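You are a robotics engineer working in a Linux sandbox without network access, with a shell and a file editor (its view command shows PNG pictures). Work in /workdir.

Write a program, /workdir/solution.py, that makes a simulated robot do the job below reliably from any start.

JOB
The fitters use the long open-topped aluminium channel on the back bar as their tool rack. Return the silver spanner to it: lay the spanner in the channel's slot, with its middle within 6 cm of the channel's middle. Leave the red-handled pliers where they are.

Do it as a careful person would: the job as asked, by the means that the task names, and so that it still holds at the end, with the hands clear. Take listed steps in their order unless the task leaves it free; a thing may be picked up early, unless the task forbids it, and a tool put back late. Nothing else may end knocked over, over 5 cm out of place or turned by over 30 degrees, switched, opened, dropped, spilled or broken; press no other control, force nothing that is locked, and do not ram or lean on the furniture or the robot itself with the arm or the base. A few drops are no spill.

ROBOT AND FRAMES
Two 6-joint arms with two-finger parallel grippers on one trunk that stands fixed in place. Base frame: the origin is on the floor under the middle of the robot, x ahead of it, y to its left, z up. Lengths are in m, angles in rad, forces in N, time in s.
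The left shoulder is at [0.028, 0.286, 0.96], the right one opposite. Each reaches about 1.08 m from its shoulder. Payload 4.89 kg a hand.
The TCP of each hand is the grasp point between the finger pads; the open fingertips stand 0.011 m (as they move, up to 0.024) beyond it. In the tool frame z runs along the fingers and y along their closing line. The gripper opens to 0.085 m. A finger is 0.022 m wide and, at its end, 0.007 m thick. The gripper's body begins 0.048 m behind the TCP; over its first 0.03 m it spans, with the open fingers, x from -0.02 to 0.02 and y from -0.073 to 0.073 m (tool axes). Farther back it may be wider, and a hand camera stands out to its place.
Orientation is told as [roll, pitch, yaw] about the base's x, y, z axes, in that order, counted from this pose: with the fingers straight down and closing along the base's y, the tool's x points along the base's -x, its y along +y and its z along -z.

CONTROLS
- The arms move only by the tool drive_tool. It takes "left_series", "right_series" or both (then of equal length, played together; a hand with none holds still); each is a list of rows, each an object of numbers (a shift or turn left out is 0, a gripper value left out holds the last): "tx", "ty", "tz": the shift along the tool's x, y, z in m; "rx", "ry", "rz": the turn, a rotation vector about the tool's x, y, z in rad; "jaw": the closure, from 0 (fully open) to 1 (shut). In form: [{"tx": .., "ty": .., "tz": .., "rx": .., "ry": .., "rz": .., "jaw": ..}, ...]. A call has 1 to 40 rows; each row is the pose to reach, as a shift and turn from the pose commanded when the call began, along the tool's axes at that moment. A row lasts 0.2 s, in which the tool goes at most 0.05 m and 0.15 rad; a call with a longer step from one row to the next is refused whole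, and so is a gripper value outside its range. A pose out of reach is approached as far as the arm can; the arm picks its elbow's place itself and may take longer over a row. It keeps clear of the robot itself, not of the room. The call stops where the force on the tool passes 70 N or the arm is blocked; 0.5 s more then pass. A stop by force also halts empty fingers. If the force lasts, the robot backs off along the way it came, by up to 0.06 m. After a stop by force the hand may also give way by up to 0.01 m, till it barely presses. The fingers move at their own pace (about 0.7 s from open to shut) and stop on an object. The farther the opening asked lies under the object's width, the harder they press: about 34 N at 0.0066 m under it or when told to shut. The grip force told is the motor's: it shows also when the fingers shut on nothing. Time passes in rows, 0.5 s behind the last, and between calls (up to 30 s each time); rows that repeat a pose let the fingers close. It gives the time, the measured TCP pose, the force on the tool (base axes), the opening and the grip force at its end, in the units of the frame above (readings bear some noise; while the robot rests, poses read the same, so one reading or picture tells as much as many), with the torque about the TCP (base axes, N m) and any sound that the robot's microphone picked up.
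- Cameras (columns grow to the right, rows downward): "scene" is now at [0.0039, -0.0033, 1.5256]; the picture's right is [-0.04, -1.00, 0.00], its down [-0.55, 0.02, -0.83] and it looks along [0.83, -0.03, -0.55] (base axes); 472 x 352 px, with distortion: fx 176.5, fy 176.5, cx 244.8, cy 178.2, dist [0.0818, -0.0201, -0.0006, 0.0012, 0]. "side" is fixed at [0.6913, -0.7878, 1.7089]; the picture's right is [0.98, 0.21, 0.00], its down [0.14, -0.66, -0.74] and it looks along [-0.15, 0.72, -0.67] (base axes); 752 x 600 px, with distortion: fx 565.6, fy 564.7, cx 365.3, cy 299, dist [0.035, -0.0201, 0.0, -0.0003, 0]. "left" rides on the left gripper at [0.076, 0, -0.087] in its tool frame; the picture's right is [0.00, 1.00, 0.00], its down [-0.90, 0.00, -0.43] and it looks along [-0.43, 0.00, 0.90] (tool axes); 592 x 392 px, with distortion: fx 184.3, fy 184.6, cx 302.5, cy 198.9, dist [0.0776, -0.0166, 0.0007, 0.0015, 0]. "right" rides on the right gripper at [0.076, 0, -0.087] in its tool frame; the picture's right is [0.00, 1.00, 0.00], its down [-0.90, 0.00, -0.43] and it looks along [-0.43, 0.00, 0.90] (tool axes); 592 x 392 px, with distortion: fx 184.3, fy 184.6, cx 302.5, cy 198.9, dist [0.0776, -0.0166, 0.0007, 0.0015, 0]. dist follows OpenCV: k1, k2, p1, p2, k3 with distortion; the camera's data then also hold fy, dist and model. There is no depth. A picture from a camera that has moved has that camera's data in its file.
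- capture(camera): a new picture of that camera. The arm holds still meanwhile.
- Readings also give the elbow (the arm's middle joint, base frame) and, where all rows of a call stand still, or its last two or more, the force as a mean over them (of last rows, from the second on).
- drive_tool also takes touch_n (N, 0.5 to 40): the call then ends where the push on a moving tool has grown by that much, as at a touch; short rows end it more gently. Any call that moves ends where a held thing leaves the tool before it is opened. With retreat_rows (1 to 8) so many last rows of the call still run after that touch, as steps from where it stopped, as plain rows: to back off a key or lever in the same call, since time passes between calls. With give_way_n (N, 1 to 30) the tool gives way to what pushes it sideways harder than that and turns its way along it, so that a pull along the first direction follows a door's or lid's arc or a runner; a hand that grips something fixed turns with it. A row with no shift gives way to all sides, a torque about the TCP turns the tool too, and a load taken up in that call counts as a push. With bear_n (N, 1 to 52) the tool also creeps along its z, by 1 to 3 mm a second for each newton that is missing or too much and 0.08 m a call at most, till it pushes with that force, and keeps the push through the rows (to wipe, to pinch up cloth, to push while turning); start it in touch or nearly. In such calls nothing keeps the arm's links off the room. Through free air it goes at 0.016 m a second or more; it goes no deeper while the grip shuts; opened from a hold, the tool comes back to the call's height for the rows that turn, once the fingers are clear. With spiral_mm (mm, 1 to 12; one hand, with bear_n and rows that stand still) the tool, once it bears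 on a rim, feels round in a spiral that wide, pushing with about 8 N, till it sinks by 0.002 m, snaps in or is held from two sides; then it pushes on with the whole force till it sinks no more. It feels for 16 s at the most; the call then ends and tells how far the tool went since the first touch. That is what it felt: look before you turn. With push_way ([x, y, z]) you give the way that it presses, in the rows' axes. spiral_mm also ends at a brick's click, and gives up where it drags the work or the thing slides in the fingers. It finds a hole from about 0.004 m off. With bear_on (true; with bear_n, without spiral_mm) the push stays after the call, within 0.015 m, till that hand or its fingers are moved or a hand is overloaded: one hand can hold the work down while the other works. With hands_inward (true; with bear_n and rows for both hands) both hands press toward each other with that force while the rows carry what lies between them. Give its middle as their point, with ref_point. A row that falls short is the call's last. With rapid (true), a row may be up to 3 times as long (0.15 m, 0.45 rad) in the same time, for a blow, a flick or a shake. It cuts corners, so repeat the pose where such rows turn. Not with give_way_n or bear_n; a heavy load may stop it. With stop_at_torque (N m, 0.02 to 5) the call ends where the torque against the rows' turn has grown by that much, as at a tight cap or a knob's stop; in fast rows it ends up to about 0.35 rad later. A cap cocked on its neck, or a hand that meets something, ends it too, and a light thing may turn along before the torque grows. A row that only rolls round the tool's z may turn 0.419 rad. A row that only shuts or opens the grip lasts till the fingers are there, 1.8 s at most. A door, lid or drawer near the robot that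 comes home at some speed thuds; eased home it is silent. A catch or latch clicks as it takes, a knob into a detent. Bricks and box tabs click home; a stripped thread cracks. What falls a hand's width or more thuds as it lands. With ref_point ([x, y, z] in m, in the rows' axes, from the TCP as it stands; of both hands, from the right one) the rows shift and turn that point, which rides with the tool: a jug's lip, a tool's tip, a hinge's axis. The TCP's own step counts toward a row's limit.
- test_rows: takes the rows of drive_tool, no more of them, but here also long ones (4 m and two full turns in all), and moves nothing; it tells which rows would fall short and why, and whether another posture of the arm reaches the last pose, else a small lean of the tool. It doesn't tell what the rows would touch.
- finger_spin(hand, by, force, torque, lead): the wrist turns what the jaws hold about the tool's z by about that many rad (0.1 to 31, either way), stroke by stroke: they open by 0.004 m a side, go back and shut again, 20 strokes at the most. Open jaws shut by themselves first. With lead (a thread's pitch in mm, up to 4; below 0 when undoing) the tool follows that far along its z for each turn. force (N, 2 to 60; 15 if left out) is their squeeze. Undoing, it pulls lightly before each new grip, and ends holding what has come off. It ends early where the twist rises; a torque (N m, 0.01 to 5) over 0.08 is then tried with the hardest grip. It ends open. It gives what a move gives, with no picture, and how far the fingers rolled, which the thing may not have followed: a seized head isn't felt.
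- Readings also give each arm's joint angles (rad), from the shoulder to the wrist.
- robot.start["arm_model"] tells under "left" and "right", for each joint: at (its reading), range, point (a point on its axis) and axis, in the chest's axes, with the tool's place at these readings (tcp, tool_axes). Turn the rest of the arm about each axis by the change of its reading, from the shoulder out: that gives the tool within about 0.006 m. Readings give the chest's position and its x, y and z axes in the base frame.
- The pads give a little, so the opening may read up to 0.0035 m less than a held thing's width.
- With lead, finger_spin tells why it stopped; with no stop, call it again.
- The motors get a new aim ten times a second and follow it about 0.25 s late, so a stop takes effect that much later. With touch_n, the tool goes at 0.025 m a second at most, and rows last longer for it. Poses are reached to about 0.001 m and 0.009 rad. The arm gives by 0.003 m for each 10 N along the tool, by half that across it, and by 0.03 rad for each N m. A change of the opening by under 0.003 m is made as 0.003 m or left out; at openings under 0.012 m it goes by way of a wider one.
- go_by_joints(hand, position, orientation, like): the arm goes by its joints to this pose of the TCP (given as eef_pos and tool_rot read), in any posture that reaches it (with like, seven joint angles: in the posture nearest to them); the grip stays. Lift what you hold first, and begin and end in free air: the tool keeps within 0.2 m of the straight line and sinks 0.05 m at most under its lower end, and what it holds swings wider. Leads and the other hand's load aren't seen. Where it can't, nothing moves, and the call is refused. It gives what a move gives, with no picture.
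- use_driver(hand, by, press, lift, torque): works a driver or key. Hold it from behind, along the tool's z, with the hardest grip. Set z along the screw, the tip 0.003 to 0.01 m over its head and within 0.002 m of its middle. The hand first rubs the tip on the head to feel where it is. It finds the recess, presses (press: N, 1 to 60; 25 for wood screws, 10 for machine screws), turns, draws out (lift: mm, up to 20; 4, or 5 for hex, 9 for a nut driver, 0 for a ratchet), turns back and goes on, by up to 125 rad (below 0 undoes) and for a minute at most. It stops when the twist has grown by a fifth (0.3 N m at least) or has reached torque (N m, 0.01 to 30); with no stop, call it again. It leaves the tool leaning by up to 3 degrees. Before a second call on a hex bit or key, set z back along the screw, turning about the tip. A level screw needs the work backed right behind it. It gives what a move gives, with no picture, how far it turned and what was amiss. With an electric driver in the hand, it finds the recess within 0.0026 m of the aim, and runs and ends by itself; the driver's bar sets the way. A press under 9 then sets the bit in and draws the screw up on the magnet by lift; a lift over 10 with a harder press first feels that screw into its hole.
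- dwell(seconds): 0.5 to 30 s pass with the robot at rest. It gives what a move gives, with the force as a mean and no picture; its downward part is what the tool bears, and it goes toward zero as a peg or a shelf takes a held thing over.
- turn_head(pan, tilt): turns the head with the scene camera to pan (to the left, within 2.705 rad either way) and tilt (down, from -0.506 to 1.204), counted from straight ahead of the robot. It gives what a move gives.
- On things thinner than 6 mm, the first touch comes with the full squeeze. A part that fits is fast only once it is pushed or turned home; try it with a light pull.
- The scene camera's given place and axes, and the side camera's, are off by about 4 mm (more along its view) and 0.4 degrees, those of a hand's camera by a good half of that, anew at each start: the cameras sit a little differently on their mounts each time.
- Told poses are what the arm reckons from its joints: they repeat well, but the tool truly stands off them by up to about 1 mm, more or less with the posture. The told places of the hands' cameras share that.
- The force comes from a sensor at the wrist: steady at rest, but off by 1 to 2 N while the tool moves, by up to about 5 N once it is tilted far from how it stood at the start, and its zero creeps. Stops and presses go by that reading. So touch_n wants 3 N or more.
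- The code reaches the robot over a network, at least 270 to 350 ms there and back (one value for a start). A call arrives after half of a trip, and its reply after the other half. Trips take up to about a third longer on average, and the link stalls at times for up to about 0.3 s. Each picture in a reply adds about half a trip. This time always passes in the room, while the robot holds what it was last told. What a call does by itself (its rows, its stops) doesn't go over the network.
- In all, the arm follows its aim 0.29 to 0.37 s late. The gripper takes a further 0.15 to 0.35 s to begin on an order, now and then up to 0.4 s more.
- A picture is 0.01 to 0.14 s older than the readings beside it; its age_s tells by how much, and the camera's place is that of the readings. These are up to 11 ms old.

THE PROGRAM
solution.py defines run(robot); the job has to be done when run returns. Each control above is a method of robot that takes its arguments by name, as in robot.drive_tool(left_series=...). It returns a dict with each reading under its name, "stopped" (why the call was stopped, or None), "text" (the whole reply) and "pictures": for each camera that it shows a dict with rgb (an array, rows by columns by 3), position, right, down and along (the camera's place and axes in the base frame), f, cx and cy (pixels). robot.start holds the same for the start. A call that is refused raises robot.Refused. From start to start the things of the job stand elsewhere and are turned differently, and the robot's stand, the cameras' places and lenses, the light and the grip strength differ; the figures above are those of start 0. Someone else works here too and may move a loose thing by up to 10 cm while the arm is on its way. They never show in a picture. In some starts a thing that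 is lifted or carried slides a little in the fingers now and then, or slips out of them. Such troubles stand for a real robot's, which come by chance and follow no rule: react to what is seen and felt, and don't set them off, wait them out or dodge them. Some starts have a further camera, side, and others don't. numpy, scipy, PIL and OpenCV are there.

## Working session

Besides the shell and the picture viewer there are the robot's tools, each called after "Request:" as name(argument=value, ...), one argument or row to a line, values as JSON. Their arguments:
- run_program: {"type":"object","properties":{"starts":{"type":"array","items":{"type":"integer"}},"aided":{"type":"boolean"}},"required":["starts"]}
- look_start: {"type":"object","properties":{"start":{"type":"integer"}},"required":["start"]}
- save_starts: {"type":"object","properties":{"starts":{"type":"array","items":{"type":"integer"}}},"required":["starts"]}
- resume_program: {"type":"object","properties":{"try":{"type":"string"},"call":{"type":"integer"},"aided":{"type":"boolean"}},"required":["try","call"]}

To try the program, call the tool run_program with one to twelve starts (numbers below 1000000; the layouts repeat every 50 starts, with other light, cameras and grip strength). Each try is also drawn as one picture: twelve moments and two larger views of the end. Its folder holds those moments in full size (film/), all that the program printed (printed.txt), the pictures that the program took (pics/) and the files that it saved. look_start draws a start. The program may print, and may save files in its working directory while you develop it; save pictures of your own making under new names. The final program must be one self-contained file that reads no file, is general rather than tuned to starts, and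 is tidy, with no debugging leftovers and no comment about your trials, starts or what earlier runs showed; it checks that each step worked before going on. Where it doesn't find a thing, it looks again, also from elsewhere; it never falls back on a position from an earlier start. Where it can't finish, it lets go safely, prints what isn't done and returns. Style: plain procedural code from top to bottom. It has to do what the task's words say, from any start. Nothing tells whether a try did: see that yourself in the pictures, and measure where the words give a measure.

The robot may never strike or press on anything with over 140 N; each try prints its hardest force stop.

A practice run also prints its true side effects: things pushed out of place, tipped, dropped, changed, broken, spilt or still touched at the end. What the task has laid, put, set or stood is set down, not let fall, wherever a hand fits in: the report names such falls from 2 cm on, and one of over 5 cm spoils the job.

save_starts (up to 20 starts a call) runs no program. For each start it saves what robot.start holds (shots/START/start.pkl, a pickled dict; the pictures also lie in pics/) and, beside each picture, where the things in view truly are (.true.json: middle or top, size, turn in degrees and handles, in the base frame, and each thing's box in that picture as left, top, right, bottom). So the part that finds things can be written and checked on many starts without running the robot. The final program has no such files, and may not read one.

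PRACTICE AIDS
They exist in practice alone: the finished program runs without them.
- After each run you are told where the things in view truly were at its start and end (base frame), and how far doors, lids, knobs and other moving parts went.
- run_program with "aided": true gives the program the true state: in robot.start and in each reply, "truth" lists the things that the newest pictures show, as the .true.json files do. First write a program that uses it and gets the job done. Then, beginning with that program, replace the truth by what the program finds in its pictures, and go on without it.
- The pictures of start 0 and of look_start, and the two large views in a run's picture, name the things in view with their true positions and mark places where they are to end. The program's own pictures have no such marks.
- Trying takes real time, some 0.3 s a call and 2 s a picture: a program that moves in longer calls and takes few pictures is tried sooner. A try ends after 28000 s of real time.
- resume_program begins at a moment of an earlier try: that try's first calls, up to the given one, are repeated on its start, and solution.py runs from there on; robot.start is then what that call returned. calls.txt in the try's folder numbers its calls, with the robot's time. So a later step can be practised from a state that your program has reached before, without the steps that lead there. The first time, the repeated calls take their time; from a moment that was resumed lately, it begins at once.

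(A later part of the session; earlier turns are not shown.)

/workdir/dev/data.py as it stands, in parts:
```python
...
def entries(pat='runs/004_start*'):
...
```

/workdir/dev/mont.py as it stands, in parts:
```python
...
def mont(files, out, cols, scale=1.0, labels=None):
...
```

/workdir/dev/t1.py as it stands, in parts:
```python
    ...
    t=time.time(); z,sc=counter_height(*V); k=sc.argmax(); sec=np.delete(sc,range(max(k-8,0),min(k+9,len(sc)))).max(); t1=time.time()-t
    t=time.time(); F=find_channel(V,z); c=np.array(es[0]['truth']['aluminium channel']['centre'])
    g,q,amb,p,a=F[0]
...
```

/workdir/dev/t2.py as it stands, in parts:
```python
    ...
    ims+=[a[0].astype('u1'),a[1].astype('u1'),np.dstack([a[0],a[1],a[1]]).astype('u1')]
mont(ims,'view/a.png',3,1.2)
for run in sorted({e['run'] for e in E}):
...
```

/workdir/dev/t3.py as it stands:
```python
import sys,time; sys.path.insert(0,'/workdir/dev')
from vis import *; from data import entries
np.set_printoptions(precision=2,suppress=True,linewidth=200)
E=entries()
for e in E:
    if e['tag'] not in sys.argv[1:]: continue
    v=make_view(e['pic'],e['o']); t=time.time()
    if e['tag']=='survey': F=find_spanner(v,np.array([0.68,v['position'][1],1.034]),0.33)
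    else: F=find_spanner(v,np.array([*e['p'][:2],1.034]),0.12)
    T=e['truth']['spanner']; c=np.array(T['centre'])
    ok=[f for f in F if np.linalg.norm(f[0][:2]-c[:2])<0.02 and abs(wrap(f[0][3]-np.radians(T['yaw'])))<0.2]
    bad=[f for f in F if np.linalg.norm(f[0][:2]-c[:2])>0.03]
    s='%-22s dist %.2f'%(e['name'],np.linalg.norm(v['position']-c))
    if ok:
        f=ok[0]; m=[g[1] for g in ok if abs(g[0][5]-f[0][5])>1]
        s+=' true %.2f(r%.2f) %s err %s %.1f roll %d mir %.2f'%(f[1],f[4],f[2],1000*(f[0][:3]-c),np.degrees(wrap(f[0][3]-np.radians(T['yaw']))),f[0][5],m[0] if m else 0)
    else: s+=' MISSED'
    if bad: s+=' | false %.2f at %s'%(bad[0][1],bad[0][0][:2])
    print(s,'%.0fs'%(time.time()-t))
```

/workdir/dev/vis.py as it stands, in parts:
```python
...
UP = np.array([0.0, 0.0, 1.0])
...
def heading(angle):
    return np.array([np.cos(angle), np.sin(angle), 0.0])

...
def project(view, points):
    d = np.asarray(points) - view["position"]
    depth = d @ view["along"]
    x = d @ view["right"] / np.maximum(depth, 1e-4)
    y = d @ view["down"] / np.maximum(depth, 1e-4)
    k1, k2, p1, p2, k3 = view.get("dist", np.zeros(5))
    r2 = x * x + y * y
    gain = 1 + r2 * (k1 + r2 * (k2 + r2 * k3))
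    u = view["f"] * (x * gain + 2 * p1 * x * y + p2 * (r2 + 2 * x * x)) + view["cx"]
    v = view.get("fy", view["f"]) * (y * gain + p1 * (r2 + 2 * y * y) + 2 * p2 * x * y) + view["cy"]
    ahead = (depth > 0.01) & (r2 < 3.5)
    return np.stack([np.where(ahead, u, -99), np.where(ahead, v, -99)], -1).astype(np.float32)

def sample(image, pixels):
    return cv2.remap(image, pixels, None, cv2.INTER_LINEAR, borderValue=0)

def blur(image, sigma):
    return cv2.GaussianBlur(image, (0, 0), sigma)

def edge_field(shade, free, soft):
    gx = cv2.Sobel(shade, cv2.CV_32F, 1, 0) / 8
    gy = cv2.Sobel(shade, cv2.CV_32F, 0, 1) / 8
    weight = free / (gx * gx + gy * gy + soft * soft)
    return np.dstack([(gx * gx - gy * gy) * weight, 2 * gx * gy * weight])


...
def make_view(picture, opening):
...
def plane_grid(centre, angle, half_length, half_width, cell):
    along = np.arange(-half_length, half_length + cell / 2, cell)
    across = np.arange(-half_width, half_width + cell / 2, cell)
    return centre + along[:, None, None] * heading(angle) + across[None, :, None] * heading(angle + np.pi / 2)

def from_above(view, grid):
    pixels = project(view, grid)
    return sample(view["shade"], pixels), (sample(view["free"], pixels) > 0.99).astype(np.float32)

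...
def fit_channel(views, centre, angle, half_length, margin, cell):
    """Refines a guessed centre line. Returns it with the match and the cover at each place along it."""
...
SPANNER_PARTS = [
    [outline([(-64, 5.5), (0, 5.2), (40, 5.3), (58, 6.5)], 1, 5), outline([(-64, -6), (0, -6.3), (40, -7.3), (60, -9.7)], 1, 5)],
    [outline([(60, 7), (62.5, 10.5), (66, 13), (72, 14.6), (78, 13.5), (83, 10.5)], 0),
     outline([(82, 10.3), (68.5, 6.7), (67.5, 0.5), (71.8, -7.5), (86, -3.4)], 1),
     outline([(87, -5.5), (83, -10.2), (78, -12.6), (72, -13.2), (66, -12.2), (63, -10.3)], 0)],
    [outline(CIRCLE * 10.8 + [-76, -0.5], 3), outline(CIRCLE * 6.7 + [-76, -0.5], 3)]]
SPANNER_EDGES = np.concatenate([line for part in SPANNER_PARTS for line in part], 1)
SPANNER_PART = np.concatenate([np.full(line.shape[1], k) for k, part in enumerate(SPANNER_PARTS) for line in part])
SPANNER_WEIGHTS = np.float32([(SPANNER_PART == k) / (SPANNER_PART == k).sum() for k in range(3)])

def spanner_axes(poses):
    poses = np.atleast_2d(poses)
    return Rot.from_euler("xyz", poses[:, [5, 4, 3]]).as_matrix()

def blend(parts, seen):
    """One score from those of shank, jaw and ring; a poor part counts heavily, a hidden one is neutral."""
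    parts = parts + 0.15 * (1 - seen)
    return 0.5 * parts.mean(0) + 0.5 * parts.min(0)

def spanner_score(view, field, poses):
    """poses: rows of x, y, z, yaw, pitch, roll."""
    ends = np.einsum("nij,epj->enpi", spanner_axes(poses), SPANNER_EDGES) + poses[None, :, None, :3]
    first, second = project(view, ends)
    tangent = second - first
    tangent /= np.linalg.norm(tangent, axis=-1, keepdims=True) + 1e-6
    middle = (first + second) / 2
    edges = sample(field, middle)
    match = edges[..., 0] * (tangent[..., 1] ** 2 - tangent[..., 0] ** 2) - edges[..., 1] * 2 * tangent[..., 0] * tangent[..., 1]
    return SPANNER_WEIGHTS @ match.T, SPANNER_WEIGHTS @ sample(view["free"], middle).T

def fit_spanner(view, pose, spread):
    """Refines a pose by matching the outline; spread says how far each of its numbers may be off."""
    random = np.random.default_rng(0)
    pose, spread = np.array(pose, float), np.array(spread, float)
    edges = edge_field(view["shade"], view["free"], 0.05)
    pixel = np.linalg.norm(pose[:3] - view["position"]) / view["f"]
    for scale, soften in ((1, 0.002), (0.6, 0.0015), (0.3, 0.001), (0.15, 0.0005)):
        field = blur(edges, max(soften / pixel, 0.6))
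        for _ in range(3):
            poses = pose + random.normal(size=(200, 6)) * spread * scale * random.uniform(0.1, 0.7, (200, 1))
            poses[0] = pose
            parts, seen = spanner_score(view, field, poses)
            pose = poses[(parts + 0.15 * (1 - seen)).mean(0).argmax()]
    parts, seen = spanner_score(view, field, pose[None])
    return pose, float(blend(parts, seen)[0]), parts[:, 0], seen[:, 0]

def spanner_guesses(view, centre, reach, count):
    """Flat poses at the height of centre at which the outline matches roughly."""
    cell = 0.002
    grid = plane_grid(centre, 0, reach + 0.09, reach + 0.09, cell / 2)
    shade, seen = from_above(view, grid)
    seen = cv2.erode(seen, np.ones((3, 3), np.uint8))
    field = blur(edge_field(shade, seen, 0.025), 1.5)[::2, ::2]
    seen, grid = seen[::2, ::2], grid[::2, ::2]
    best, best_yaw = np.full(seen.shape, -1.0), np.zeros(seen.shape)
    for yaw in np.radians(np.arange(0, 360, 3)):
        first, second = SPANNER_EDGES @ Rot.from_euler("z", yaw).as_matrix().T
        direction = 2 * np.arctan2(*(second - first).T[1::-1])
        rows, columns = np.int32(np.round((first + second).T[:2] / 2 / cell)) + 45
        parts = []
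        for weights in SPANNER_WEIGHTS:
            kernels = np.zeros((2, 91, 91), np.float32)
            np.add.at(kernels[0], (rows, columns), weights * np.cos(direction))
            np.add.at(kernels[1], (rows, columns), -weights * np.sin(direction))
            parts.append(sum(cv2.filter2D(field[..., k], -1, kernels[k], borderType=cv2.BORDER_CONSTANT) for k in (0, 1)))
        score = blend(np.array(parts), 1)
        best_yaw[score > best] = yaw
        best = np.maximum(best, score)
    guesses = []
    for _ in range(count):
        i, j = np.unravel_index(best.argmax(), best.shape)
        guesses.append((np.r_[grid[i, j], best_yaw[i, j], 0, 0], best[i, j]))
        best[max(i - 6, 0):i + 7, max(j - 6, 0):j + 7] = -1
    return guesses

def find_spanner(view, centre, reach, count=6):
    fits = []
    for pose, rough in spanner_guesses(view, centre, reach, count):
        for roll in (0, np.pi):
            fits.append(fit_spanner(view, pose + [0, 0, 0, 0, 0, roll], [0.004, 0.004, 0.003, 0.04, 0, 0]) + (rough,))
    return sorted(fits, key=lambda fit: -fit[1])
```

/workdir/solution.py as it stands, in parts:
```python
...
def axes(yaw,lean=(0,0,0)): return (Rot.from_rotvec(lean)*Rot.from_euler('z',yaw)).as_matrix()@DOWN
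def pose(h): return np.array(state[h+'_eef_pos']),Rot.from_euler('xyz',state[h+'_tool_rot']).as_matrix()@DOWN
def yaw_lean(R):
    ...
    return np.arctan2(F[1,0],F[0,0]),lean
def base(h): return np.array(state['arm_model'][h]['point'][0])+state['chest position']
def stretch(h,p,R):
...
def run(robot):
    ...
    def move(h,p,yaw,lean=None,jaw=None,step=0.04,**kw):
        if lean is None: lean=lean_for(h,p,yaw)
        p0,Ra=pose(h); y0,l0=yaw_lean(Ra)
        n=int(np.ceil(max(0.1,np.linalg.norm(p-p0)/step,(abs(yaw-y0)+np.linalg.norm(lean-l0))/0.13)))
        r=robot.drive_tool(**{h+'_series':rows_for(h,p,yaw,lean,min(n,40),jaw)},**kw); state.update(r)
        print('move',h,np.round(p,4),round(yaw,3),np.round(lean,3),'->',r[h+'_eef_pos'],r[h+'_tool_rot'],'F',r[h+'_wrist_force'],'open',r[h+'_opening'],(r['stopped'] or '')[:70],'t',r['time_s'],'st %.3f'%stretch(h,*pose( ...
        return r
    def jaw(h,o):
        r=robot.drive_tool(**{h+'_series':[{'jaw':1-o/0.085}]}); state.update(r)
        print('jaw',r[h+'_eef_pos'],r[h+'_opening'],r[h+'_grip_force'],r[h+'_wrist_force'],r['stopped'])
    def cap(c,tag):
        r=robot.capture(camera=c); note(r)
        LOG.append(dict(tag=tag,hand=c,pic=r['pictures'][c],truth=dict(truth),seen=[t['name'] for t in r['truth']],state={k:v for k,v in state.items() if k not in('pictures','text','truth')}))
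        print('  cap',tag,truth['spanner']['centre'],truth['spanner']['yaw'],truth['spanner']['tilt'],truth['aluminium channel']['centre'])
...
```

```bash
cd /workdir; python3 - <<'E'
s=open('dev/vis.py').read()
a=s.index('SPANNER_PART = np.conc'); b=s.index('def spanner_axes')
s=s[:a]+'''SPANNER_STEPS = np.abs(SPANNER_EDGES[1] - SPANNER_EDGES[0])
SPANNER_PART = np.concatenate([np.full(line.shape[1], 2 * k) for k, part in enumerate(SPANNER_PARTS) for line in part])
SPANNER_PART -= (SPANNER_PART > 0) & (SPANNER_STEPS[:, 1] > SPANNER_STEPS[:, 0])
SPANNER_WEIGHTS = np.float32([(SPANNER_PART == k) / (SPANNER_PART == k).sum() for k in range(5)])

'''+s[b:]
s=s.replace("return 0.5 * parts.mean(0) + 0.5 * parts.min(0)","return (parts[0] + parts.sum(0)) / 9 + parts.min(0) / 3")
s=s.replace("pose = poses[(parts + 0.15 * (1 - seen)).mean(0).argmax()]","pose = poses[(parts[0] + (parts + 0.15 * (1 - seen)).sum(0)).argmax()]")
a=s.index('def spanner_guesses'); b=s.index('def find_spanner')
s=s[:a]+'''def spanner_guesses(view, centre, reach, count):
    """Flat poses at the height of centre at which the outline matches roughly."""
    cell, pad = 0.002, 46
    grid = plane_grid(centre, 0, reach + pad * cell, reach + pad * cell, cell / 2)
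    shade, seen = from_above(view, grid)
    field = blur(edge_field(shade, cv2.erode(seen, np.ones((3, 3), np.uint8)), 0.025), 1.5)[::2, ::2]
    layers = [field @ np.float32([np.cos(a), -np.sin(a)]) for a in np.arange(16) * np.pi / 8]
    grid = grid[::2, ::2][pad:-pad, pad:-pad]
    n = len(grid)
    best, best_yaw = np.full((n, n), -1.0), np.zeros((n, n))
    for yaw in np.radians(np.arange(0, 360, 3)):
        first, second = SPANNER_EDGES @ Rot.from_euler("z", yaw).as_matrix().T
        directions = np.int32(np.round(np.arctan2(*(second - first).T[1::-1]) * 16 / np.pi)) % 16
        rows, columns = np.int32(np.round((first + second).T[:2] / 2 / cell)) + pad
        parts = np.zeros((5, n, n), np.float32)
        for part, direction, i, j in zip(SPANNER_PART, directions, rows, columns):
            parts[part] += layers[direction][i:i + n, j:j + n]
        score = blend(parts * SPANNER_WEIGHTS.max(1)[:, None, None], 1)
        best_yaw[score > best] = yaw
        best = np.maximum(best, score)
    guesses = []
    for _ in range(count):
        i, j = np.unravel_index(best.argmax(), best.shape)
        guesses.append((np.r_[grid[i, j], best_yaw[i, j], 0, 0], best[i, j]))
        best[max(i - 6, 0):i + 7, max(j - 6, 0):j + 7] = -1
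    return guesses

'''+s[b:]
open('dev/vis.py','w').write(s)
E
sed -i 's/s+=. true %.2f(r%.2f) %s err %s %.1f roll %d mir %.2f.%(f\[1\],f\[4\],f\[2\],1000\*(f\[0\]\[:3\]-c),/s+=" true %.2f(r%.2f) err %s %.1f roll %d mir %.2f"%(f[1],f[4],np.round(1000*(f[0][:3]-c)),/' dev/t3.py
python3 dev/t3.py survey hover | cut -c1-120
```

```text
004s1.0.survey.l       dist 0.43 true 0.44(r0.36) err [ 2. -1. -4.] -0.7 roll 0 mir 0.36 | false 0.24 at [0.65 0.14] 2s
004s1.1.survey.r       dist 0.37 true 0.41(r0.34) err [-3.  0. -1.] -2.1 roll 0 mir 0.20 | false 0.30 at [0.66 0.07] 2s
004s1.2.hover.r        dist 0.21 true 0.55(r0.48) err [ 2. -0. -0.] -1.1 roll 0 mir 0.41 | false 0.14 at [ 0.64 -0.03] 1
004s10.0.survey.l      dist 0.43 true 0.48(r0.41) err [-4.  1. -0.] -2.8 roll 0 mir 0.43 | false 0.35 at [0.7  0.14] 2s
004s10.1.survey.r      dist 0.37 true 0.46(r0.36) err [-3. -5.  2.] -0.3 roll 0 mir 0.31 | false 0.33 at [0.71 0.01] 2s
004s10.2.hover.r       dist 0.21 true 0.48(r0.39) err [ 1. -4.  2.] -1.1 roll 0 mir 0.34 | false 0.14 at [0.63 0.05] 1s
004s13.0.survey.l      dist 0.36 true 0.59(r0.50) err [-1. -4. -8.] 0.1 roll 0 mir 0.44 | false 0.24 at [0.64 0.19] 2s
004s13.1.survey.r      dist 0.42 true 0.45(r0.29) err [-3.  1.  0.] -0.2 roll 0 mir 0.28 | false 0.28 at [0.66 0.06] 2s
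004s13.2.hover.r       dist 0.21 true 0.71(r0.53) err [ 1. -3.  2.] -0.0 roll 0 mir 0.50 | false 0.23 at [0.4  0.06] 1s
004s13.4.hover.r       dist 0.21 true 0.72(r0.45) err [ 1. -3.  2.] -0.3 roll 0 mir 0.51 | false 0.22 at [ 0.45 -0.01] 1
004s15.0.survey.l      dist 0.34 true 0.57(r0.50) err [3. 1. 1.] -0.2 roll 0 mir 0.48 | false 0.30 at [0.7  0.24] 2s
004s15.1.survey.r      dist 0.66 MISSED | false 0.27 at [ 0.8  -0.31] 1s
004s15.2.hover.l       dist 0.21 true 0.68(r0.52) err [ 2. -4.  1.] -0.0 roll 0 mir 0.49 | false 0.23 at [0.46 0.31] 1s
004s15.4.hover.l       dist 0.21 true 0.66(r0.51) err [ 3. -5.  1.] -0.1 roll 0 mir 0.49 | false 0.18 at [0.47 0.25] 1s
004s2.0.survey.l       dist 0.43 true 0.33(r0.33) err [-7.  1. -4.] -3.6 roll 3 mir 0.32 | false 0.27 at [0.64 0.24] 2s
004s2.1.survey.r       dist 0.37 true 0.45(r0.34) err [-0. -2.  6.] -1.1 roll 0 mir 0.27 | false 0.30 at [ 0.69 -0.01] 2
004s2.2.hover.r        dist 0.21 true 0.57(r0.40) err [ 3. -2.  7.] -0.9 roll 0 mir 0.48 | false 0.16 at [ 0.57 -0.04] 1
004s4.0.survey.l       dist 0.33 true 0.64(r0.52) err [-0.  4.  1.] -1.6 roll 0 mir 0.48 | false 0.27 at [0.66 0.17] 2s
004s4.1.survey.r       dist 0.64 MISSED | false 0.28 at [ 0.68 -0.01] 2s
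004s4.2.hover.l        dist 0.21 true 0.60(r0.48) err [-3.  0.  1.] -1.1 roll 0 mir 0.46 | false 0.26 at [0.61 0.24] 1s
004s4.7.hover.l        dist 0.21 true 0.53(r0.45) err [-3. -0.  2.] 0.2 roll 0 mir 0.41 | false 0.23 at [0.65 0.26] 1s
004s5.0.survey.l       dist 0.32 true 0.51(r0.43) err [-3.  1.  2.] 0.8 roll 0 mir 0.37 | false 0.26 at [0.64 0.24] 2s
004s5.1.survey.r       dist 0.60 MISSED | false 0.27 at [ 0.69 -0.05] 2s
004s5.2.hover.l        dist 0.21 true 0.47(r0.38) err [-2. -0.  3.] 0.0 roll 0 mir 0.32 | false 0.15 at [0.4  0.34] 1s
004s6.0.survey.l       dist 0.35 true 0.49(r0.42) err [ 1. -3. -0.] -0.0 roll 0 mir 0.47 | false 0.24 at [ 0.5  -0.04] 2
004s6.1.survey.r       dist 0.51 MISSED | false 0.22 at [ 0.51 -0.1 ] 2s
004s6.2.hover.r        dist 0.21 true 0.54(r0.48) err [ 2. -5. -5.] -0.3 roll 0 mir 0.52 | false 0.20 at [0.54 0.1 ] 1s
004s7.0.survey.l       dist 0.40 true 0.40(r0.35) err [-2. -6.  6.] 1.8 roll 3 mir 0.36 | false 0.28 at [ 0.54 -0.04] 2s
004s7.1.survey.r       dist 0.56 MISSED | false 0.25 at [ 0.54 -0.11] 2s
004s7.2.hover.r        dist 0.21 true 0.59(r0.42) err [-2. -2.  5.] -0.9 roll 0 mir 0.46 | false 0.24 at [0.59 0.23] 1s
004s8.0.survey.l       dist 0.34 true 0.39(r0.38) err [ 1.  1. -1.] 0.6 roll 0 mir 0.36 | false 0.29 at [0.7  0.24] 2s
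004s8.1.survey.r       dist 0.59 MISSED | false 0.30 at [ 0.8  -0.32] 2s
004s8.2.hover.l        dist 0.21 true 0.62(r0.38) err [ 2. -1.  4.] -0.1 roll 0 mir 0.39 | false 0.14 at [0.66 0.23] 1s
004s8.4.hover.l        dist 0.21 true 0.70(r0.38) err [ 2. -1.  5.] -0.5 roll 0 mir 0.42 | false 0.18 at [0.49 0.3 ] 1s
004s8.9.hover.l        dist 0.21 true 0.58(r0.17) err [ 2. -1.  4.] -0.1 roll 0 mir 0.42 | false 0.17 at [0.45 0.35] 1s
```

```bash
cd /workdir; cat >> dev/vis.py <<'E'

def camera_offset(view):
    """How far the camera truly sits to the right of its told place, from the symmetry of the open fingertips."""
    f, row = view["f"], int(view["cy"])
    shade = view["shade"][row + int(0.12 * f):row + int(0.38 * f)]
    slope = np.tanh(cv2.Sobel(shade, cv2.CV_32F, 1, 0))
    reach = np.arange(0.33 * f, 0.62 * f)
    middles = view["cx"] + np.arange(-12, 12, 0.1)
    rows = np.arange(len(shade))[:, None] + 0 * reach
    def side(columns):
        return sample(slope, np.float32(np.dstack([columns + 0 * rows, rows])))
    scores = [-(side(middle + reach) * side(middle - reach)).sum() for middle in middles]
    return (view["cx"] - middles[np.argmax(scores)]) / f * 0.10
E
cat > dev/t4.py <<'E'
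import sys,time; sys.path.insert(0,'/workdir/dev')
from vis import *; from data import entries; from mont import mont
np.set_printoptions(precision=2,suppress=True,linewidth=200)
E=entries(); ims=[]
for run in sorted({e['run'] for e in E}):
    es=[e for e in E if e['run']==run]; h=es[-1]['hand']
    offs=[camera_offset(make_view(e['pic'],e['o'])) for e in es if e['hand']==h and e['o']>0.08]
    off=np.median(offs)
    print(run,'offs',np.array(offs)*1000)
    for e in es:
        if e['tag'] not in ('over','in'): continue
        v=make_view(e['pic'],e['o']); v['position']=v['position']+off*v['right']
        T=e['truth']['spanner']; R=e['R']; p=e['p']
        tip=p+R[:,2]*(0.0237-0.004)
        ty=np.arctan2(R[1,0],R[0,0]); first=np.cos(ty-np.radians(T['yaw']))>0
        pose=np.r_[tip,ty if first else ty+np.pi,0,0]
        pose,sc,parts,seen=fit_spanner(v,pose,[0.004,0.004,0.004,0.03,0.06,0])
        pose,sc,parts,seen=fit_spanner(v,pose,[0.002,0.002,0.002,0.01,0.03,0])
        A=spanner_axes(pose)[0]
        head=R.T@(pose[:3]+A@[0.072,0.0007,0]-tip)*1000; mid=R.T@(pose[:3]-tip)*1000
        ends=np.einsum("ij,pj->pi",A,SPANNER_EDGES[0])+pose[:3]
        px=project(v,ends[None])[0]
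        free=v['free'].copy(); m=np.zeros_like(free)
        for k in ((0,),(1,2),(3,4)): cv2.fillConvexPoly(m,cv2.convexHull(np.int32(px[np.isin(SPANNER_PART,k)])),1)
        v['free']=free*(1-cv2.dilate(m,np.ones((5,5),'u1')))
        cc=np.array([*e['truth']['aluminium channel']['centre'][:2],1.03]); a0=np.radians(98.3)
        c,a,al,ma,co=fit_channel([v],cc+heading(a0+np.pi/2)*0.004,a0+0.01,0.16,0.012,0.0004)
        print('   %-5s first %d sc %.2f mid %s head %s pitch %.1f | ch off %.1f ang %.2f q %.2f len %.3f'%(e['tag'],first,sc,mid,head,np.degrees(pose[4]),1000*(c-cc)@heading(np.radians(8)),np.degrees(a),ma.sum()/co.sum(),co.sum()*0.004))
        if e['tag']=='over':
            im=cv2.resize(e['pic']['rgb'][:330,240:365,::-1],None,fx=1.5,fy=1.5,interpolation=cv2.INTER_CUBIC)
            for q in px: cv2.circle(im,(int((q[0]-240+.5)*1.5),int((q[1]+.5)*1.5)),1,(0,0,255),-1)
            for sd in (-1,1):
                for q in project(v,(c+0.024*UP+sd*0.017*heading(a+np.pi/2)+al[:,None]*heading(a))[None])[0]: cv2.circle(im,(int((q[0]-240+.5)*1.5),int((q[1]+.5)*1.5)),1,(0,255,0),-1)
            ims.append(im)
mont(ims,'view/a.png',10)
E
python3 dev/t4.py
```

```text
004_start1 offs [0.71 0.71 0.71]
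   over  first 1 sc 0.46 mid [ 1.1  -1.34 -1.49] head [73.09 -1.89 -2.76] pitch -1.4 | ch off -0.0 ang 98.23 q 0.81 len 0.088
   in    first 1 sc 0.43 mid [ 0.34 -1.15 -0.78] head [72.14 -2.03 -6.23] pitch -4.6 | ch off 0.4 ang 98.16 q 0.80 len 0.076
004_start10 offs [0.87 0.76 0.76]
   over  first 1 sc 0.46 mid [ 2.48 -1.87  1.04] head [74.46 -2.8   2.75] pitch 1.4 | ch off 1.6 ang 98.44 q 0.86 len 0.092
   in    first 1 sc 0.48 mid [ 3.12 -1.71 -1.5 ] head [75.12 -2.86 -1.51] pitch -0.1 | ch off 1.6 ang 98.37 q 0.87 len 0.080
004_start13 offs [ 0.   -0.16 -0.16 -0.16]
   over  first 1 sc 0.45 mid [ 2.94 -1.95  0.2 ] head [74.94 -2.75  0.02] pitch -0.2 | ch off 1.2 ang 98.44 q 0.87 len 0.088
   in    first 1 sc 0.49 mid [ 2.5  -1.62 -1.7 ] head [74.46 -2.87 -3.96] pitch -1.8 | ch off 1.2 ang 98.44 q 0.82 len 0.076
004_start15 offs [-2.06 -2.01 -2.01 -2.01]
   over  first 1 sc 0.40 mid [-3.86 -0.53  0.4 ] head [68.1  -2.74  1.07] pitch 0.4 | ch off -0.0 ang 98.59 q 0.75 len 0.088
   in    first 1 sc 0.51 mid [-3.56 -1.27 -0.59] head [68.43 -2.83 -0.97] pitch -0.5 | ch off 0.4 ang 98.66 q 0.73 len 0.076
004_start2 offs [1.47 1.47 1.47]
   over  first 1 sc 0.47 mid [ 2.42 -1.27 -5.05] head [74.42 -1.49 -4.46] pitch 0.5 | ch off 1.6 ang 97.94 q 0.69 len 0.088
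   in    first 1 sc 0.53 mid [ 2.4  -1.22 -6.58] head [74.38 -2.24 -8.03] pitch -1.2 | ch off 1.2 ang 97.94 q 0.60 len 0.076
004_start4 offs [-2.01 -2.01 -1.84 -2.01 -2.01]
   over  first 1 sc 0.41 mid [2.07 0.8  1.54] head [74.05 -0.95  1.77] pitch -0.0 | ch off -0.4 ang 98.23 q 0.86 len 0.092
   in    first 1 sc 0.47 mid [ 2.32 -0.07  2.73] head [74.31 -1.43  2.93] pitch 0.4 | ch off -0.0 ang 98.09 q 0.84 len 0.080
004_start5 offs [ 0.05 -0.05  0.  ]
   over  first 1 sc 0.42 mid [ 1.25 -1.67 -3.26] head [73.24 -2.99 -3.9 ] pitch -0.7 | ch off -0.0 ang 98.37 q 0.81 len 0.084
   in    first 1 sc 0.53 mid [ 1.13 -1.85 -2.94] head [73.12 -3.14 -3.35] pitch -0.6 | ch off -0.0 ang 98.23 q 0.82 len 0.072
004_start6 offs [-0.16 -0.16 -0.16]
   over  first 1 sc 0.45 mid [-4.68 -0.51  6.07] head [67.31 -1.5   7.26] pitch 0.8 | ch off 0.4 ang 98.37 q 0.67 len 0.092
   in    first 1 sc 0.49 mid [-4.36 -0.73  3.62] head [67.64 -1.55  3.65] pitch 0.1 | ch off 0.4 ang 98.44 q 0.63 len 0.080
004_start7 offs [1.09 1.14 1.14]
   over  first 1 sc 0.44 mid [-0.77 -0.65 -3.36] head [71.2  -1.85 -1.43] pitch 1.5 | ch off 0.4 ang 98.23 q 0.85 len 0.088
   in    first 1 sc 0.51 mid [-0.84 -0.68 -3.05] head [71.14 -1.79 -1.21] pitch 1.5 | ch off 0.4 ang 98.37 q 0.79 len 0.080
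004_start8 offs [-0.98 -0.92 -0.92 -0.92 -0.92 -0.98]
   over  first 1 sc 0.43 mid [-1.45  0.2  -6.77] head [70.49 -1.18 -9.32] pitch -1.9 | ch off 0.4 ang 98.37 q 0.76 len 0.088
   in    first 1 sc 0.54 mid [-0.04 -0.27 -6.29] head [71.95 -1.46 -7.43] pitch -0.8 | ch off 0.4 ang 98.23 q 0.81 len 0.076
```

View /workdir/view/a.png

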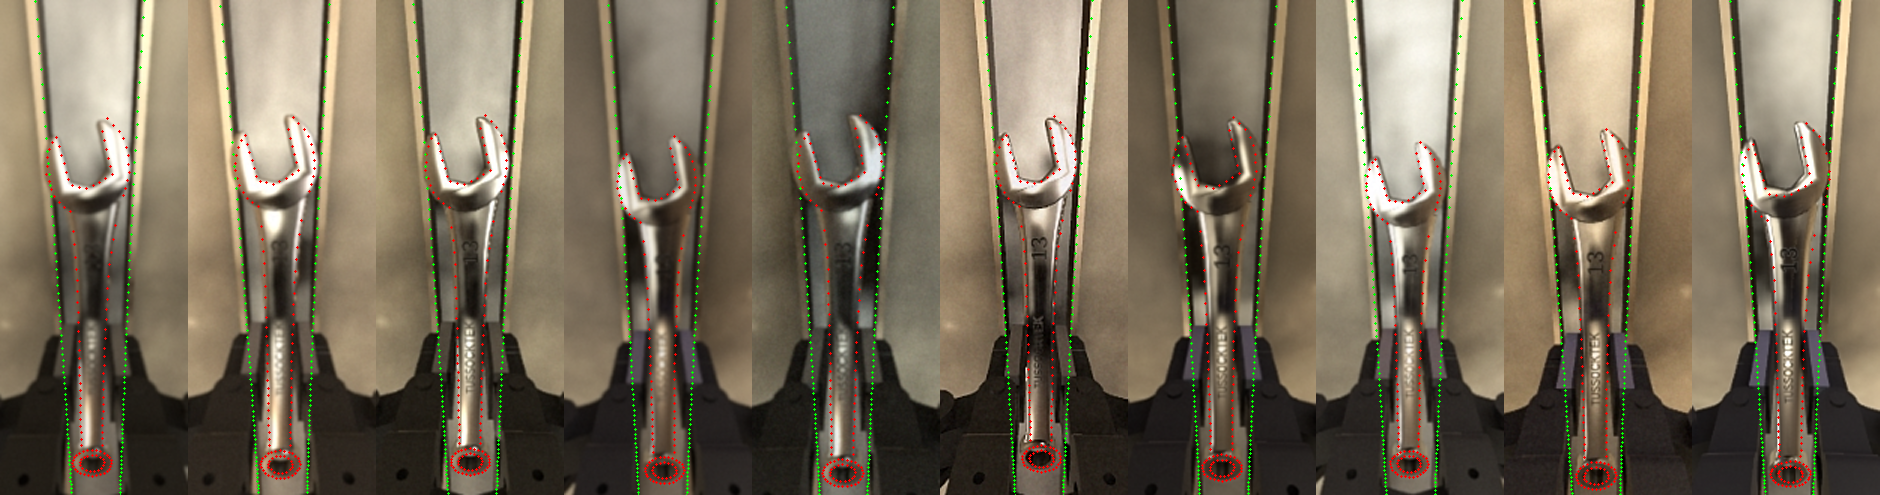

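```bash
cd /workdir; cat > dev/main.py <<'E'
"""Returns the silver spanner to the slot of the aluminium channel.

The hand cameras find the counter, the channel and the spanner. One hand takes
the spanner by its shank, lines it up with the slot by sight, lowers it until the
fingers rest on the rims, and lets go. Each step is checked; after a miss or a
slip the spanner is looked for again.

A spanner pose is (x, y, z, yaw, pitch, roll) of its middle, with its x towards
the open jaw. Channel coordinates are (along, across, height): from the channel's
middle, across counted towards the robot and height from the counter.
"""
from types import SimpleNamespace

import cv2
import numpy as np
from scipy.spatial.transform import Rotation

HANDS = {"left": 1, "right": -1}
UP = np.array([0.0, 0.0, 1.0])
TOOL_DOWN = np.diag([-1.0, 1.0, -1.0])

# The arm: tool to wrist, the wrist's two offsets, and the longest useful shoulder-to-wrist stretch.
TOOL_LENGTH, WRIST_LINK, WRIST_OFFSET, FULL_STRETCH = 0.242, 0.100, 0.134, 0.808
# The nearly shut fingers: a thin pad at the tip, and a thicker back from a step above it.
FINGERTIP, FINGER_HALF, PAD_THICKNESS, BACK_THICKNESS, BACK_STEP = 0.0235, 0.011, 0.007, 0.0125, 0.005
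FULL_OPENING = 0.085

CHANNEL_LENGTH, CHANNEL_HALF, SLOT_HALF = 0.77, 0.020, 0.017
CHANNEL_HEIGHT, CHANNEL_FLOOR = 0.024, 0.003
SPANNER_HALF, SHANK_HEIGHT = 0.087, 0.004
JAW_AND_RING = np.array([[0.072, 0.0007, 0.0], [-0.076, -0.0005, 0.0]])

LOOK_HEIGHT = 0.087       # fingertips over the counter for a close look
CARRY_HEIGHT = 0.036      # underside of the spanner over the counter
LANE = 0.10               # distance from the channel at which the spanner is carried
MIDDLE_TOLERANCE = 0.045
TOUCH_N = 4


# ---------------------------------------------------------------- geometry

def wrap(angle):
    return (angle + np.pi) % (2 * np.pi) - np.pi


def heading(angle):
    return np.array([np.cos(angle), np.sin(angle), 0.0])


def channel_axes(job):
    across = heading(job.angle + np.pi / 2)
    return np.array([heading(job.angle), across if across @ job.middle < 0 else -across, UP])


def on_channel(job, along, across, height):
    return job.middle + job.top * UP + np.array([along, across, height]) @ channel_axes(job)


def channel_coordinates(job, points):
    return (points - on_channel(job, 0, 0, 0)) @ channel_axes(job).T


def at_height(job, point, height):
    return np.array([point[0], point[1], job.top + height])


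def spanner_axes(poses):
    return Rotation.from_euler("xyz", poses[..., [5, 4, 3]]).as_matrix()


def on_spanner(pose, points):
    return pose[:3] + np.asarray(points) @ spanner_axes(pose).T


# ---------------------------------------------------------------- the arms

def tool_axes(yaw, lean):
    return (Rotation.from_rotvec(lean) * Rotation.from_euler("z", yaw)).as_matrix() @ TOOL_DOWN


def arm_posture(job, hand, tip, axes=TOOL_DOWN):
    """The direction of the arm and its shoulder-to-wrist stretch with the fingertips at tip."""
    base = np.add(job.readings["arm_model"][hand]["point"][0], job.readings["chest position"])
    wrist = tip - (TOOL_LENGTH + FINGERTIP) * axes[:, 2] - base
    offset = np.arcsin(min(WRIST_OFFSET / np.hypot(wrist[0], wrist[1]), 1))
    direction = np.arctan2(wrist[1], wrist[0]) + HANDS[hand] * offset
    link = np.cross(axes[:, 2], heading(direction + np.pi / 2))
    wrist = wrist - WRIST_LINK * link / np.linalg.norm(link)
    return direction, np.hypot(wrist @ heading(direction), wrist[2])


def lean_to_reach(job, hand, tip, about=None, lean=np.zeros(3)):
    """Adds to lean the least outward tilt, about a given axis if any, that brings tip within reach."""
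    axis = heading(arm_posture(job, hand, tip)[0] - np.pi / 2)
    if about is not None:
        axis = about * np.copysign(1, about @ axis)
    for angle in np.arange(0, 0.6, 0.005):
        if arm_posture(job, hand, tip, tool_axes(0, lean + angle * axis))[1] < FULL_STRETCH:
            break
    return lean + angle * axis


def hand_pose(job, hand):
    """Fingertip position, tool axes, yaw and lean as last read."""
    axes = Rotation.from_euler("xyz", job.readings[hand + "_tool_rot"]).as_matrix() @ TOOL_DOWN
    tilt = np.cross(-UP, axes[:, 2])
    lean = tilt / np.sinc(np.arcsin(min(np.linalg.norm(tilt), 1)) / np.pi)
    level = Rotation.from_rotvec(-lean).as_matrix() @ axes @ TOOL_DOWN
    tip = np.array(job.readings[hand + "_eef_pos"]) + FINGERTIP * axes[:, 2]
    return SimpleNamespace(tip=tip, axes=axes, yaw=np.arctan2(level[1, 0], level[0, 0]), lean=lean)


def wrist_turn(job, hand, tip, yaw):
    return wrap(yaw - arm_posture(job, hand, tip)[0])


def drive(job, hand, rows, **options):
    reply = job.robot.drive_tool(**{hand + "_series": rows}, **options)
    job.readings.update(reply)
    return reply["stopped"] is None


def closure(opening):
    return float(np.clip(1 - opening / FULL_OPENING, 0, 1))


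def move(job, hand, tip, yaw=None, lean=None, opening=None, step=0.04, **options):
    """Takes the fingertips along a straight line; False if the move was stopped on the way."""
    start = hand_pose(job, hand)
    lean = lean_to_reach(job, hand, tip) if lean is None else lean
    turn = 0.0
    if yaw is not None:
        turn = (arm_posture(job, hand, tip)[0] + wrist_turn(job, hand, tip, yaw)
                - arm_posture(job, hand, start.tip)[0] - wrist_turn(job, hand, start.tip, start.yaw))
    count = int(max(np.linalg.norm(tip - start.tip) / step, (abs(turn) + np.linalg.norm(lean - start.lean)) / 0.12)) + 1
    for first in range(0, count, 24):
        now = hand_pose(job, hand)
        rows = []
        for share in np.arange(first + 1, min(first + 24, count) + 1) / count:
            axes = tool_axes(start.yaw + share * turn, start.lean + share * (lean - start.lean))
            shift = start.tip + share * (tip - start.tip) - now.tip - FINGERTIP * (axes - now.axes)[:, 2]
            values = [*(shift @ now.axes), *Rotation.from_matrix(now.axes.T @ axes).as_rotvec()]
            rows.append(dict(zip(("tx", "ty", "tz", "rx", "ry", "rz"), map(float, values))))
            if opening is not None:
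                rows[-1]["jaw"] = closure(opening)
        if not drive(job, hand, rows, **options):
            return False
    return True


def lower(job, hand, height):
    """Feels straight down to a height over the counter; True if something was touched first."""
    now = hand_pose(job, hand)
    return not move(job, hand, at_height(job, now.tip, height), lean=now.lean, step=0.003, touch_n=TOUCH_N)


def rise(job, hand, height):
    now = hand_pose(job, hand)
    if now.tip[2] < job.top + height:
        move(job, hand, at_height(job, now.tip, height), step=0.012)


def set_opening(job, hand, opening):
    drive(job, hand, [{"jaw": closure(opening)}] * 3)


def is_holding(job, hand):
    return 0.006 < job.readings[hand + "_opening"] < 0.020 and job.readings[hand + "_grip_force"] > 5


def work_with(job, hand):
    """Parks the other hand out of the way."""
    if job.hand != hand:
        other = "left" if hand == "right" else "right"
        rise(job, other, LOOK_HEIGHT)
        move(job, other, np.array([0.40, 0.58 * HANDS[other], job.top + 0.22]), 0.0, opening=FULL_OPENING)
        job.hand = hand


# ---------------------------------------------------------------- pictures

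# One finger's outline in the hand camera, shut and open, in focal lengths from the picture's centre.
FINGER_SHUT = np.array([(0, 23), (10, 22), (20, 28), (26, 55), (56, 61), (70, 70), (230, 195),
                        (0, 195), (0, 150), (4, 150), (4, 90), (0, 60)]) / 184
FINGER_OPEN = np.array([(67, 30), (78, 30), (98, 44), (126, 77), (195, 96), (215, 109), (295, 195),
                        (0, 195), (0, 130), (80, 130), (92, 105), (67, 55)]) / 184


def blur(image, sigma):
    return cv2.GaussianBlur(image, (0, 0), sigma)


def sample(image, pixels):
    return cv2.remap(image, np.float32(pixels), None, cv2.INTER_LINEAR, borderValue=0)


def make_view(picture, opening):
    """The picture with its log brightness and a mask of what the gripper leaves free."""
    view = dict(picture)
    view["shade"] = blur(np.log(np.asarray(picture["rgb"], np.float32).mean(2) + 20), 0.6)
    free = np.zeros_like(view["shade"])
    free[1:-1, 1:-1] = 1
    finger = FINGER_SHUT + (FINGER_OPEN - FINGER_SHUT) * opening / FULL_OPENING
    for side in (-1, 1):
        cv2.fillPoly(free, [np.int32(finger * [side, 1] * view["f"] + [view["cx"], view["cy"]])], 0)
    view["free"] = cv2.erode(free, np.ones((11, 11), np.uint8))
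    return view


def take_view(job, hand):
    return make_view(job.robot.capture(camera=hand)["pictures"][hand], job.readings[hand + "_opening"])


def corrected(job, hand, view):
    """The view with its camera moved to where the calibration puts it."""
    sideways, seen_top = job.calibration[hand]
    return {**view, "position": view["position"] + sideways * view["right"] + (job.top - seen_top) * UP}


def look(job, hand):
    return corrected(job, hand, take_view(job, hand))


def project(view, points):
    ray = points - view["position"]
    depth = ray @ view["along"]
    x, y = (ray @ view[axis] / np.maximum(depth, 1e-4) for axis in ("right", "down"))
    k1, k2, p1, p2, k3 = view.get("dist", np.zeros(5))
    r2 = x * x + y * y
    gain = 1 + r2 * (k1 + r2 * (k2 + r2 * k3))
    u = view["f"] * (x * gain + 2 * p1 * x * y + p2 * (r2 + 2 * x * x)) + view["cx"]
    v = view.get("fy", view["f"]) * (y * gain + p1 * (r2 + 2 * y * y) + 2 * p2 * x * y) + view["cy"]
    return np.where(((depth > 0.01) & (r2 < 3.5))[..., None], np.stack([u, v], -1), -99)


def level_grid(centre, angle, along, across):
    return centre + along[:, None, None] * heading(angle) + across[None, :, None] * heading(angle + np.pi / 2)


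def steps(half, cell):
    return np.arange(-round(half / cell), round(half / cell) + 1) * cell


def from_above(view, grid):
    """Log brightness at the grid's points, and which of them the camera sees."""
    pixels = project(view, grid)
    return sample(view["shade"], pixels), np.float32(sample(view["free"], pixels) > 0.99)


def grain(view, grid):
    """Fine detail at the grid's points, without the slow changes of the light."""
    shade, seen = from_above(view, grid)
    fine, coarse = (blur(shade * seen, sigma) / np.maximum(blur(seen, sigma), 1e-3) for sigma in (1, 4))
    return (fine - coarse) * seen, seen


def camera_offset(view):
    """How far the camera sits to the right of its told place, from the symmetry of the open fingers."""
    f, finger_depth = view["f"], 0.10
    slope = np.tanh(cv2.Sobel(view["shade"], cv2.CV_32F, 1, 0))
    spread, rows = np.meshgrid(np.arange(0.33 * f, 0.62 * f), view["cy"] + np.arange(0.12 * f, 0.38 * f))
    middles = view["cx"] + steps(12, 0.1)
    likeness = [(sample(slope, np.dstack([middle + spread, rows])) * sample(slope, np.dstack([middle - spread, rows]))).sum()
                for middle in middles]
    return (view["cx"] - middles[np.argmin(likeness)]) / f * finger_depth


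def counter_height(first, second):
    """The height at which the counter's grain coincides in two views of one camera, or None."""
    eye = (first["position"] + second["position"]) / 2
    heights = eye[2] - np.arange(0.15, 0.5, 0.002)
    scores = []
    for z in heights:
        grid = level_grid(np.array([eye[0] + 0.2, eye[1], z]), 0, steps(0.25, 0.003), steps(0.3, 0.003))
        (one, seen_one), (two, seen_two) = grain(first, grid), grain(second, grid)
        plain = np.float32(cv2.dilate(np.maximum(np.abs(one), np.abs(two)), np.ones((9, 9), np.uint8)) < 0.08)
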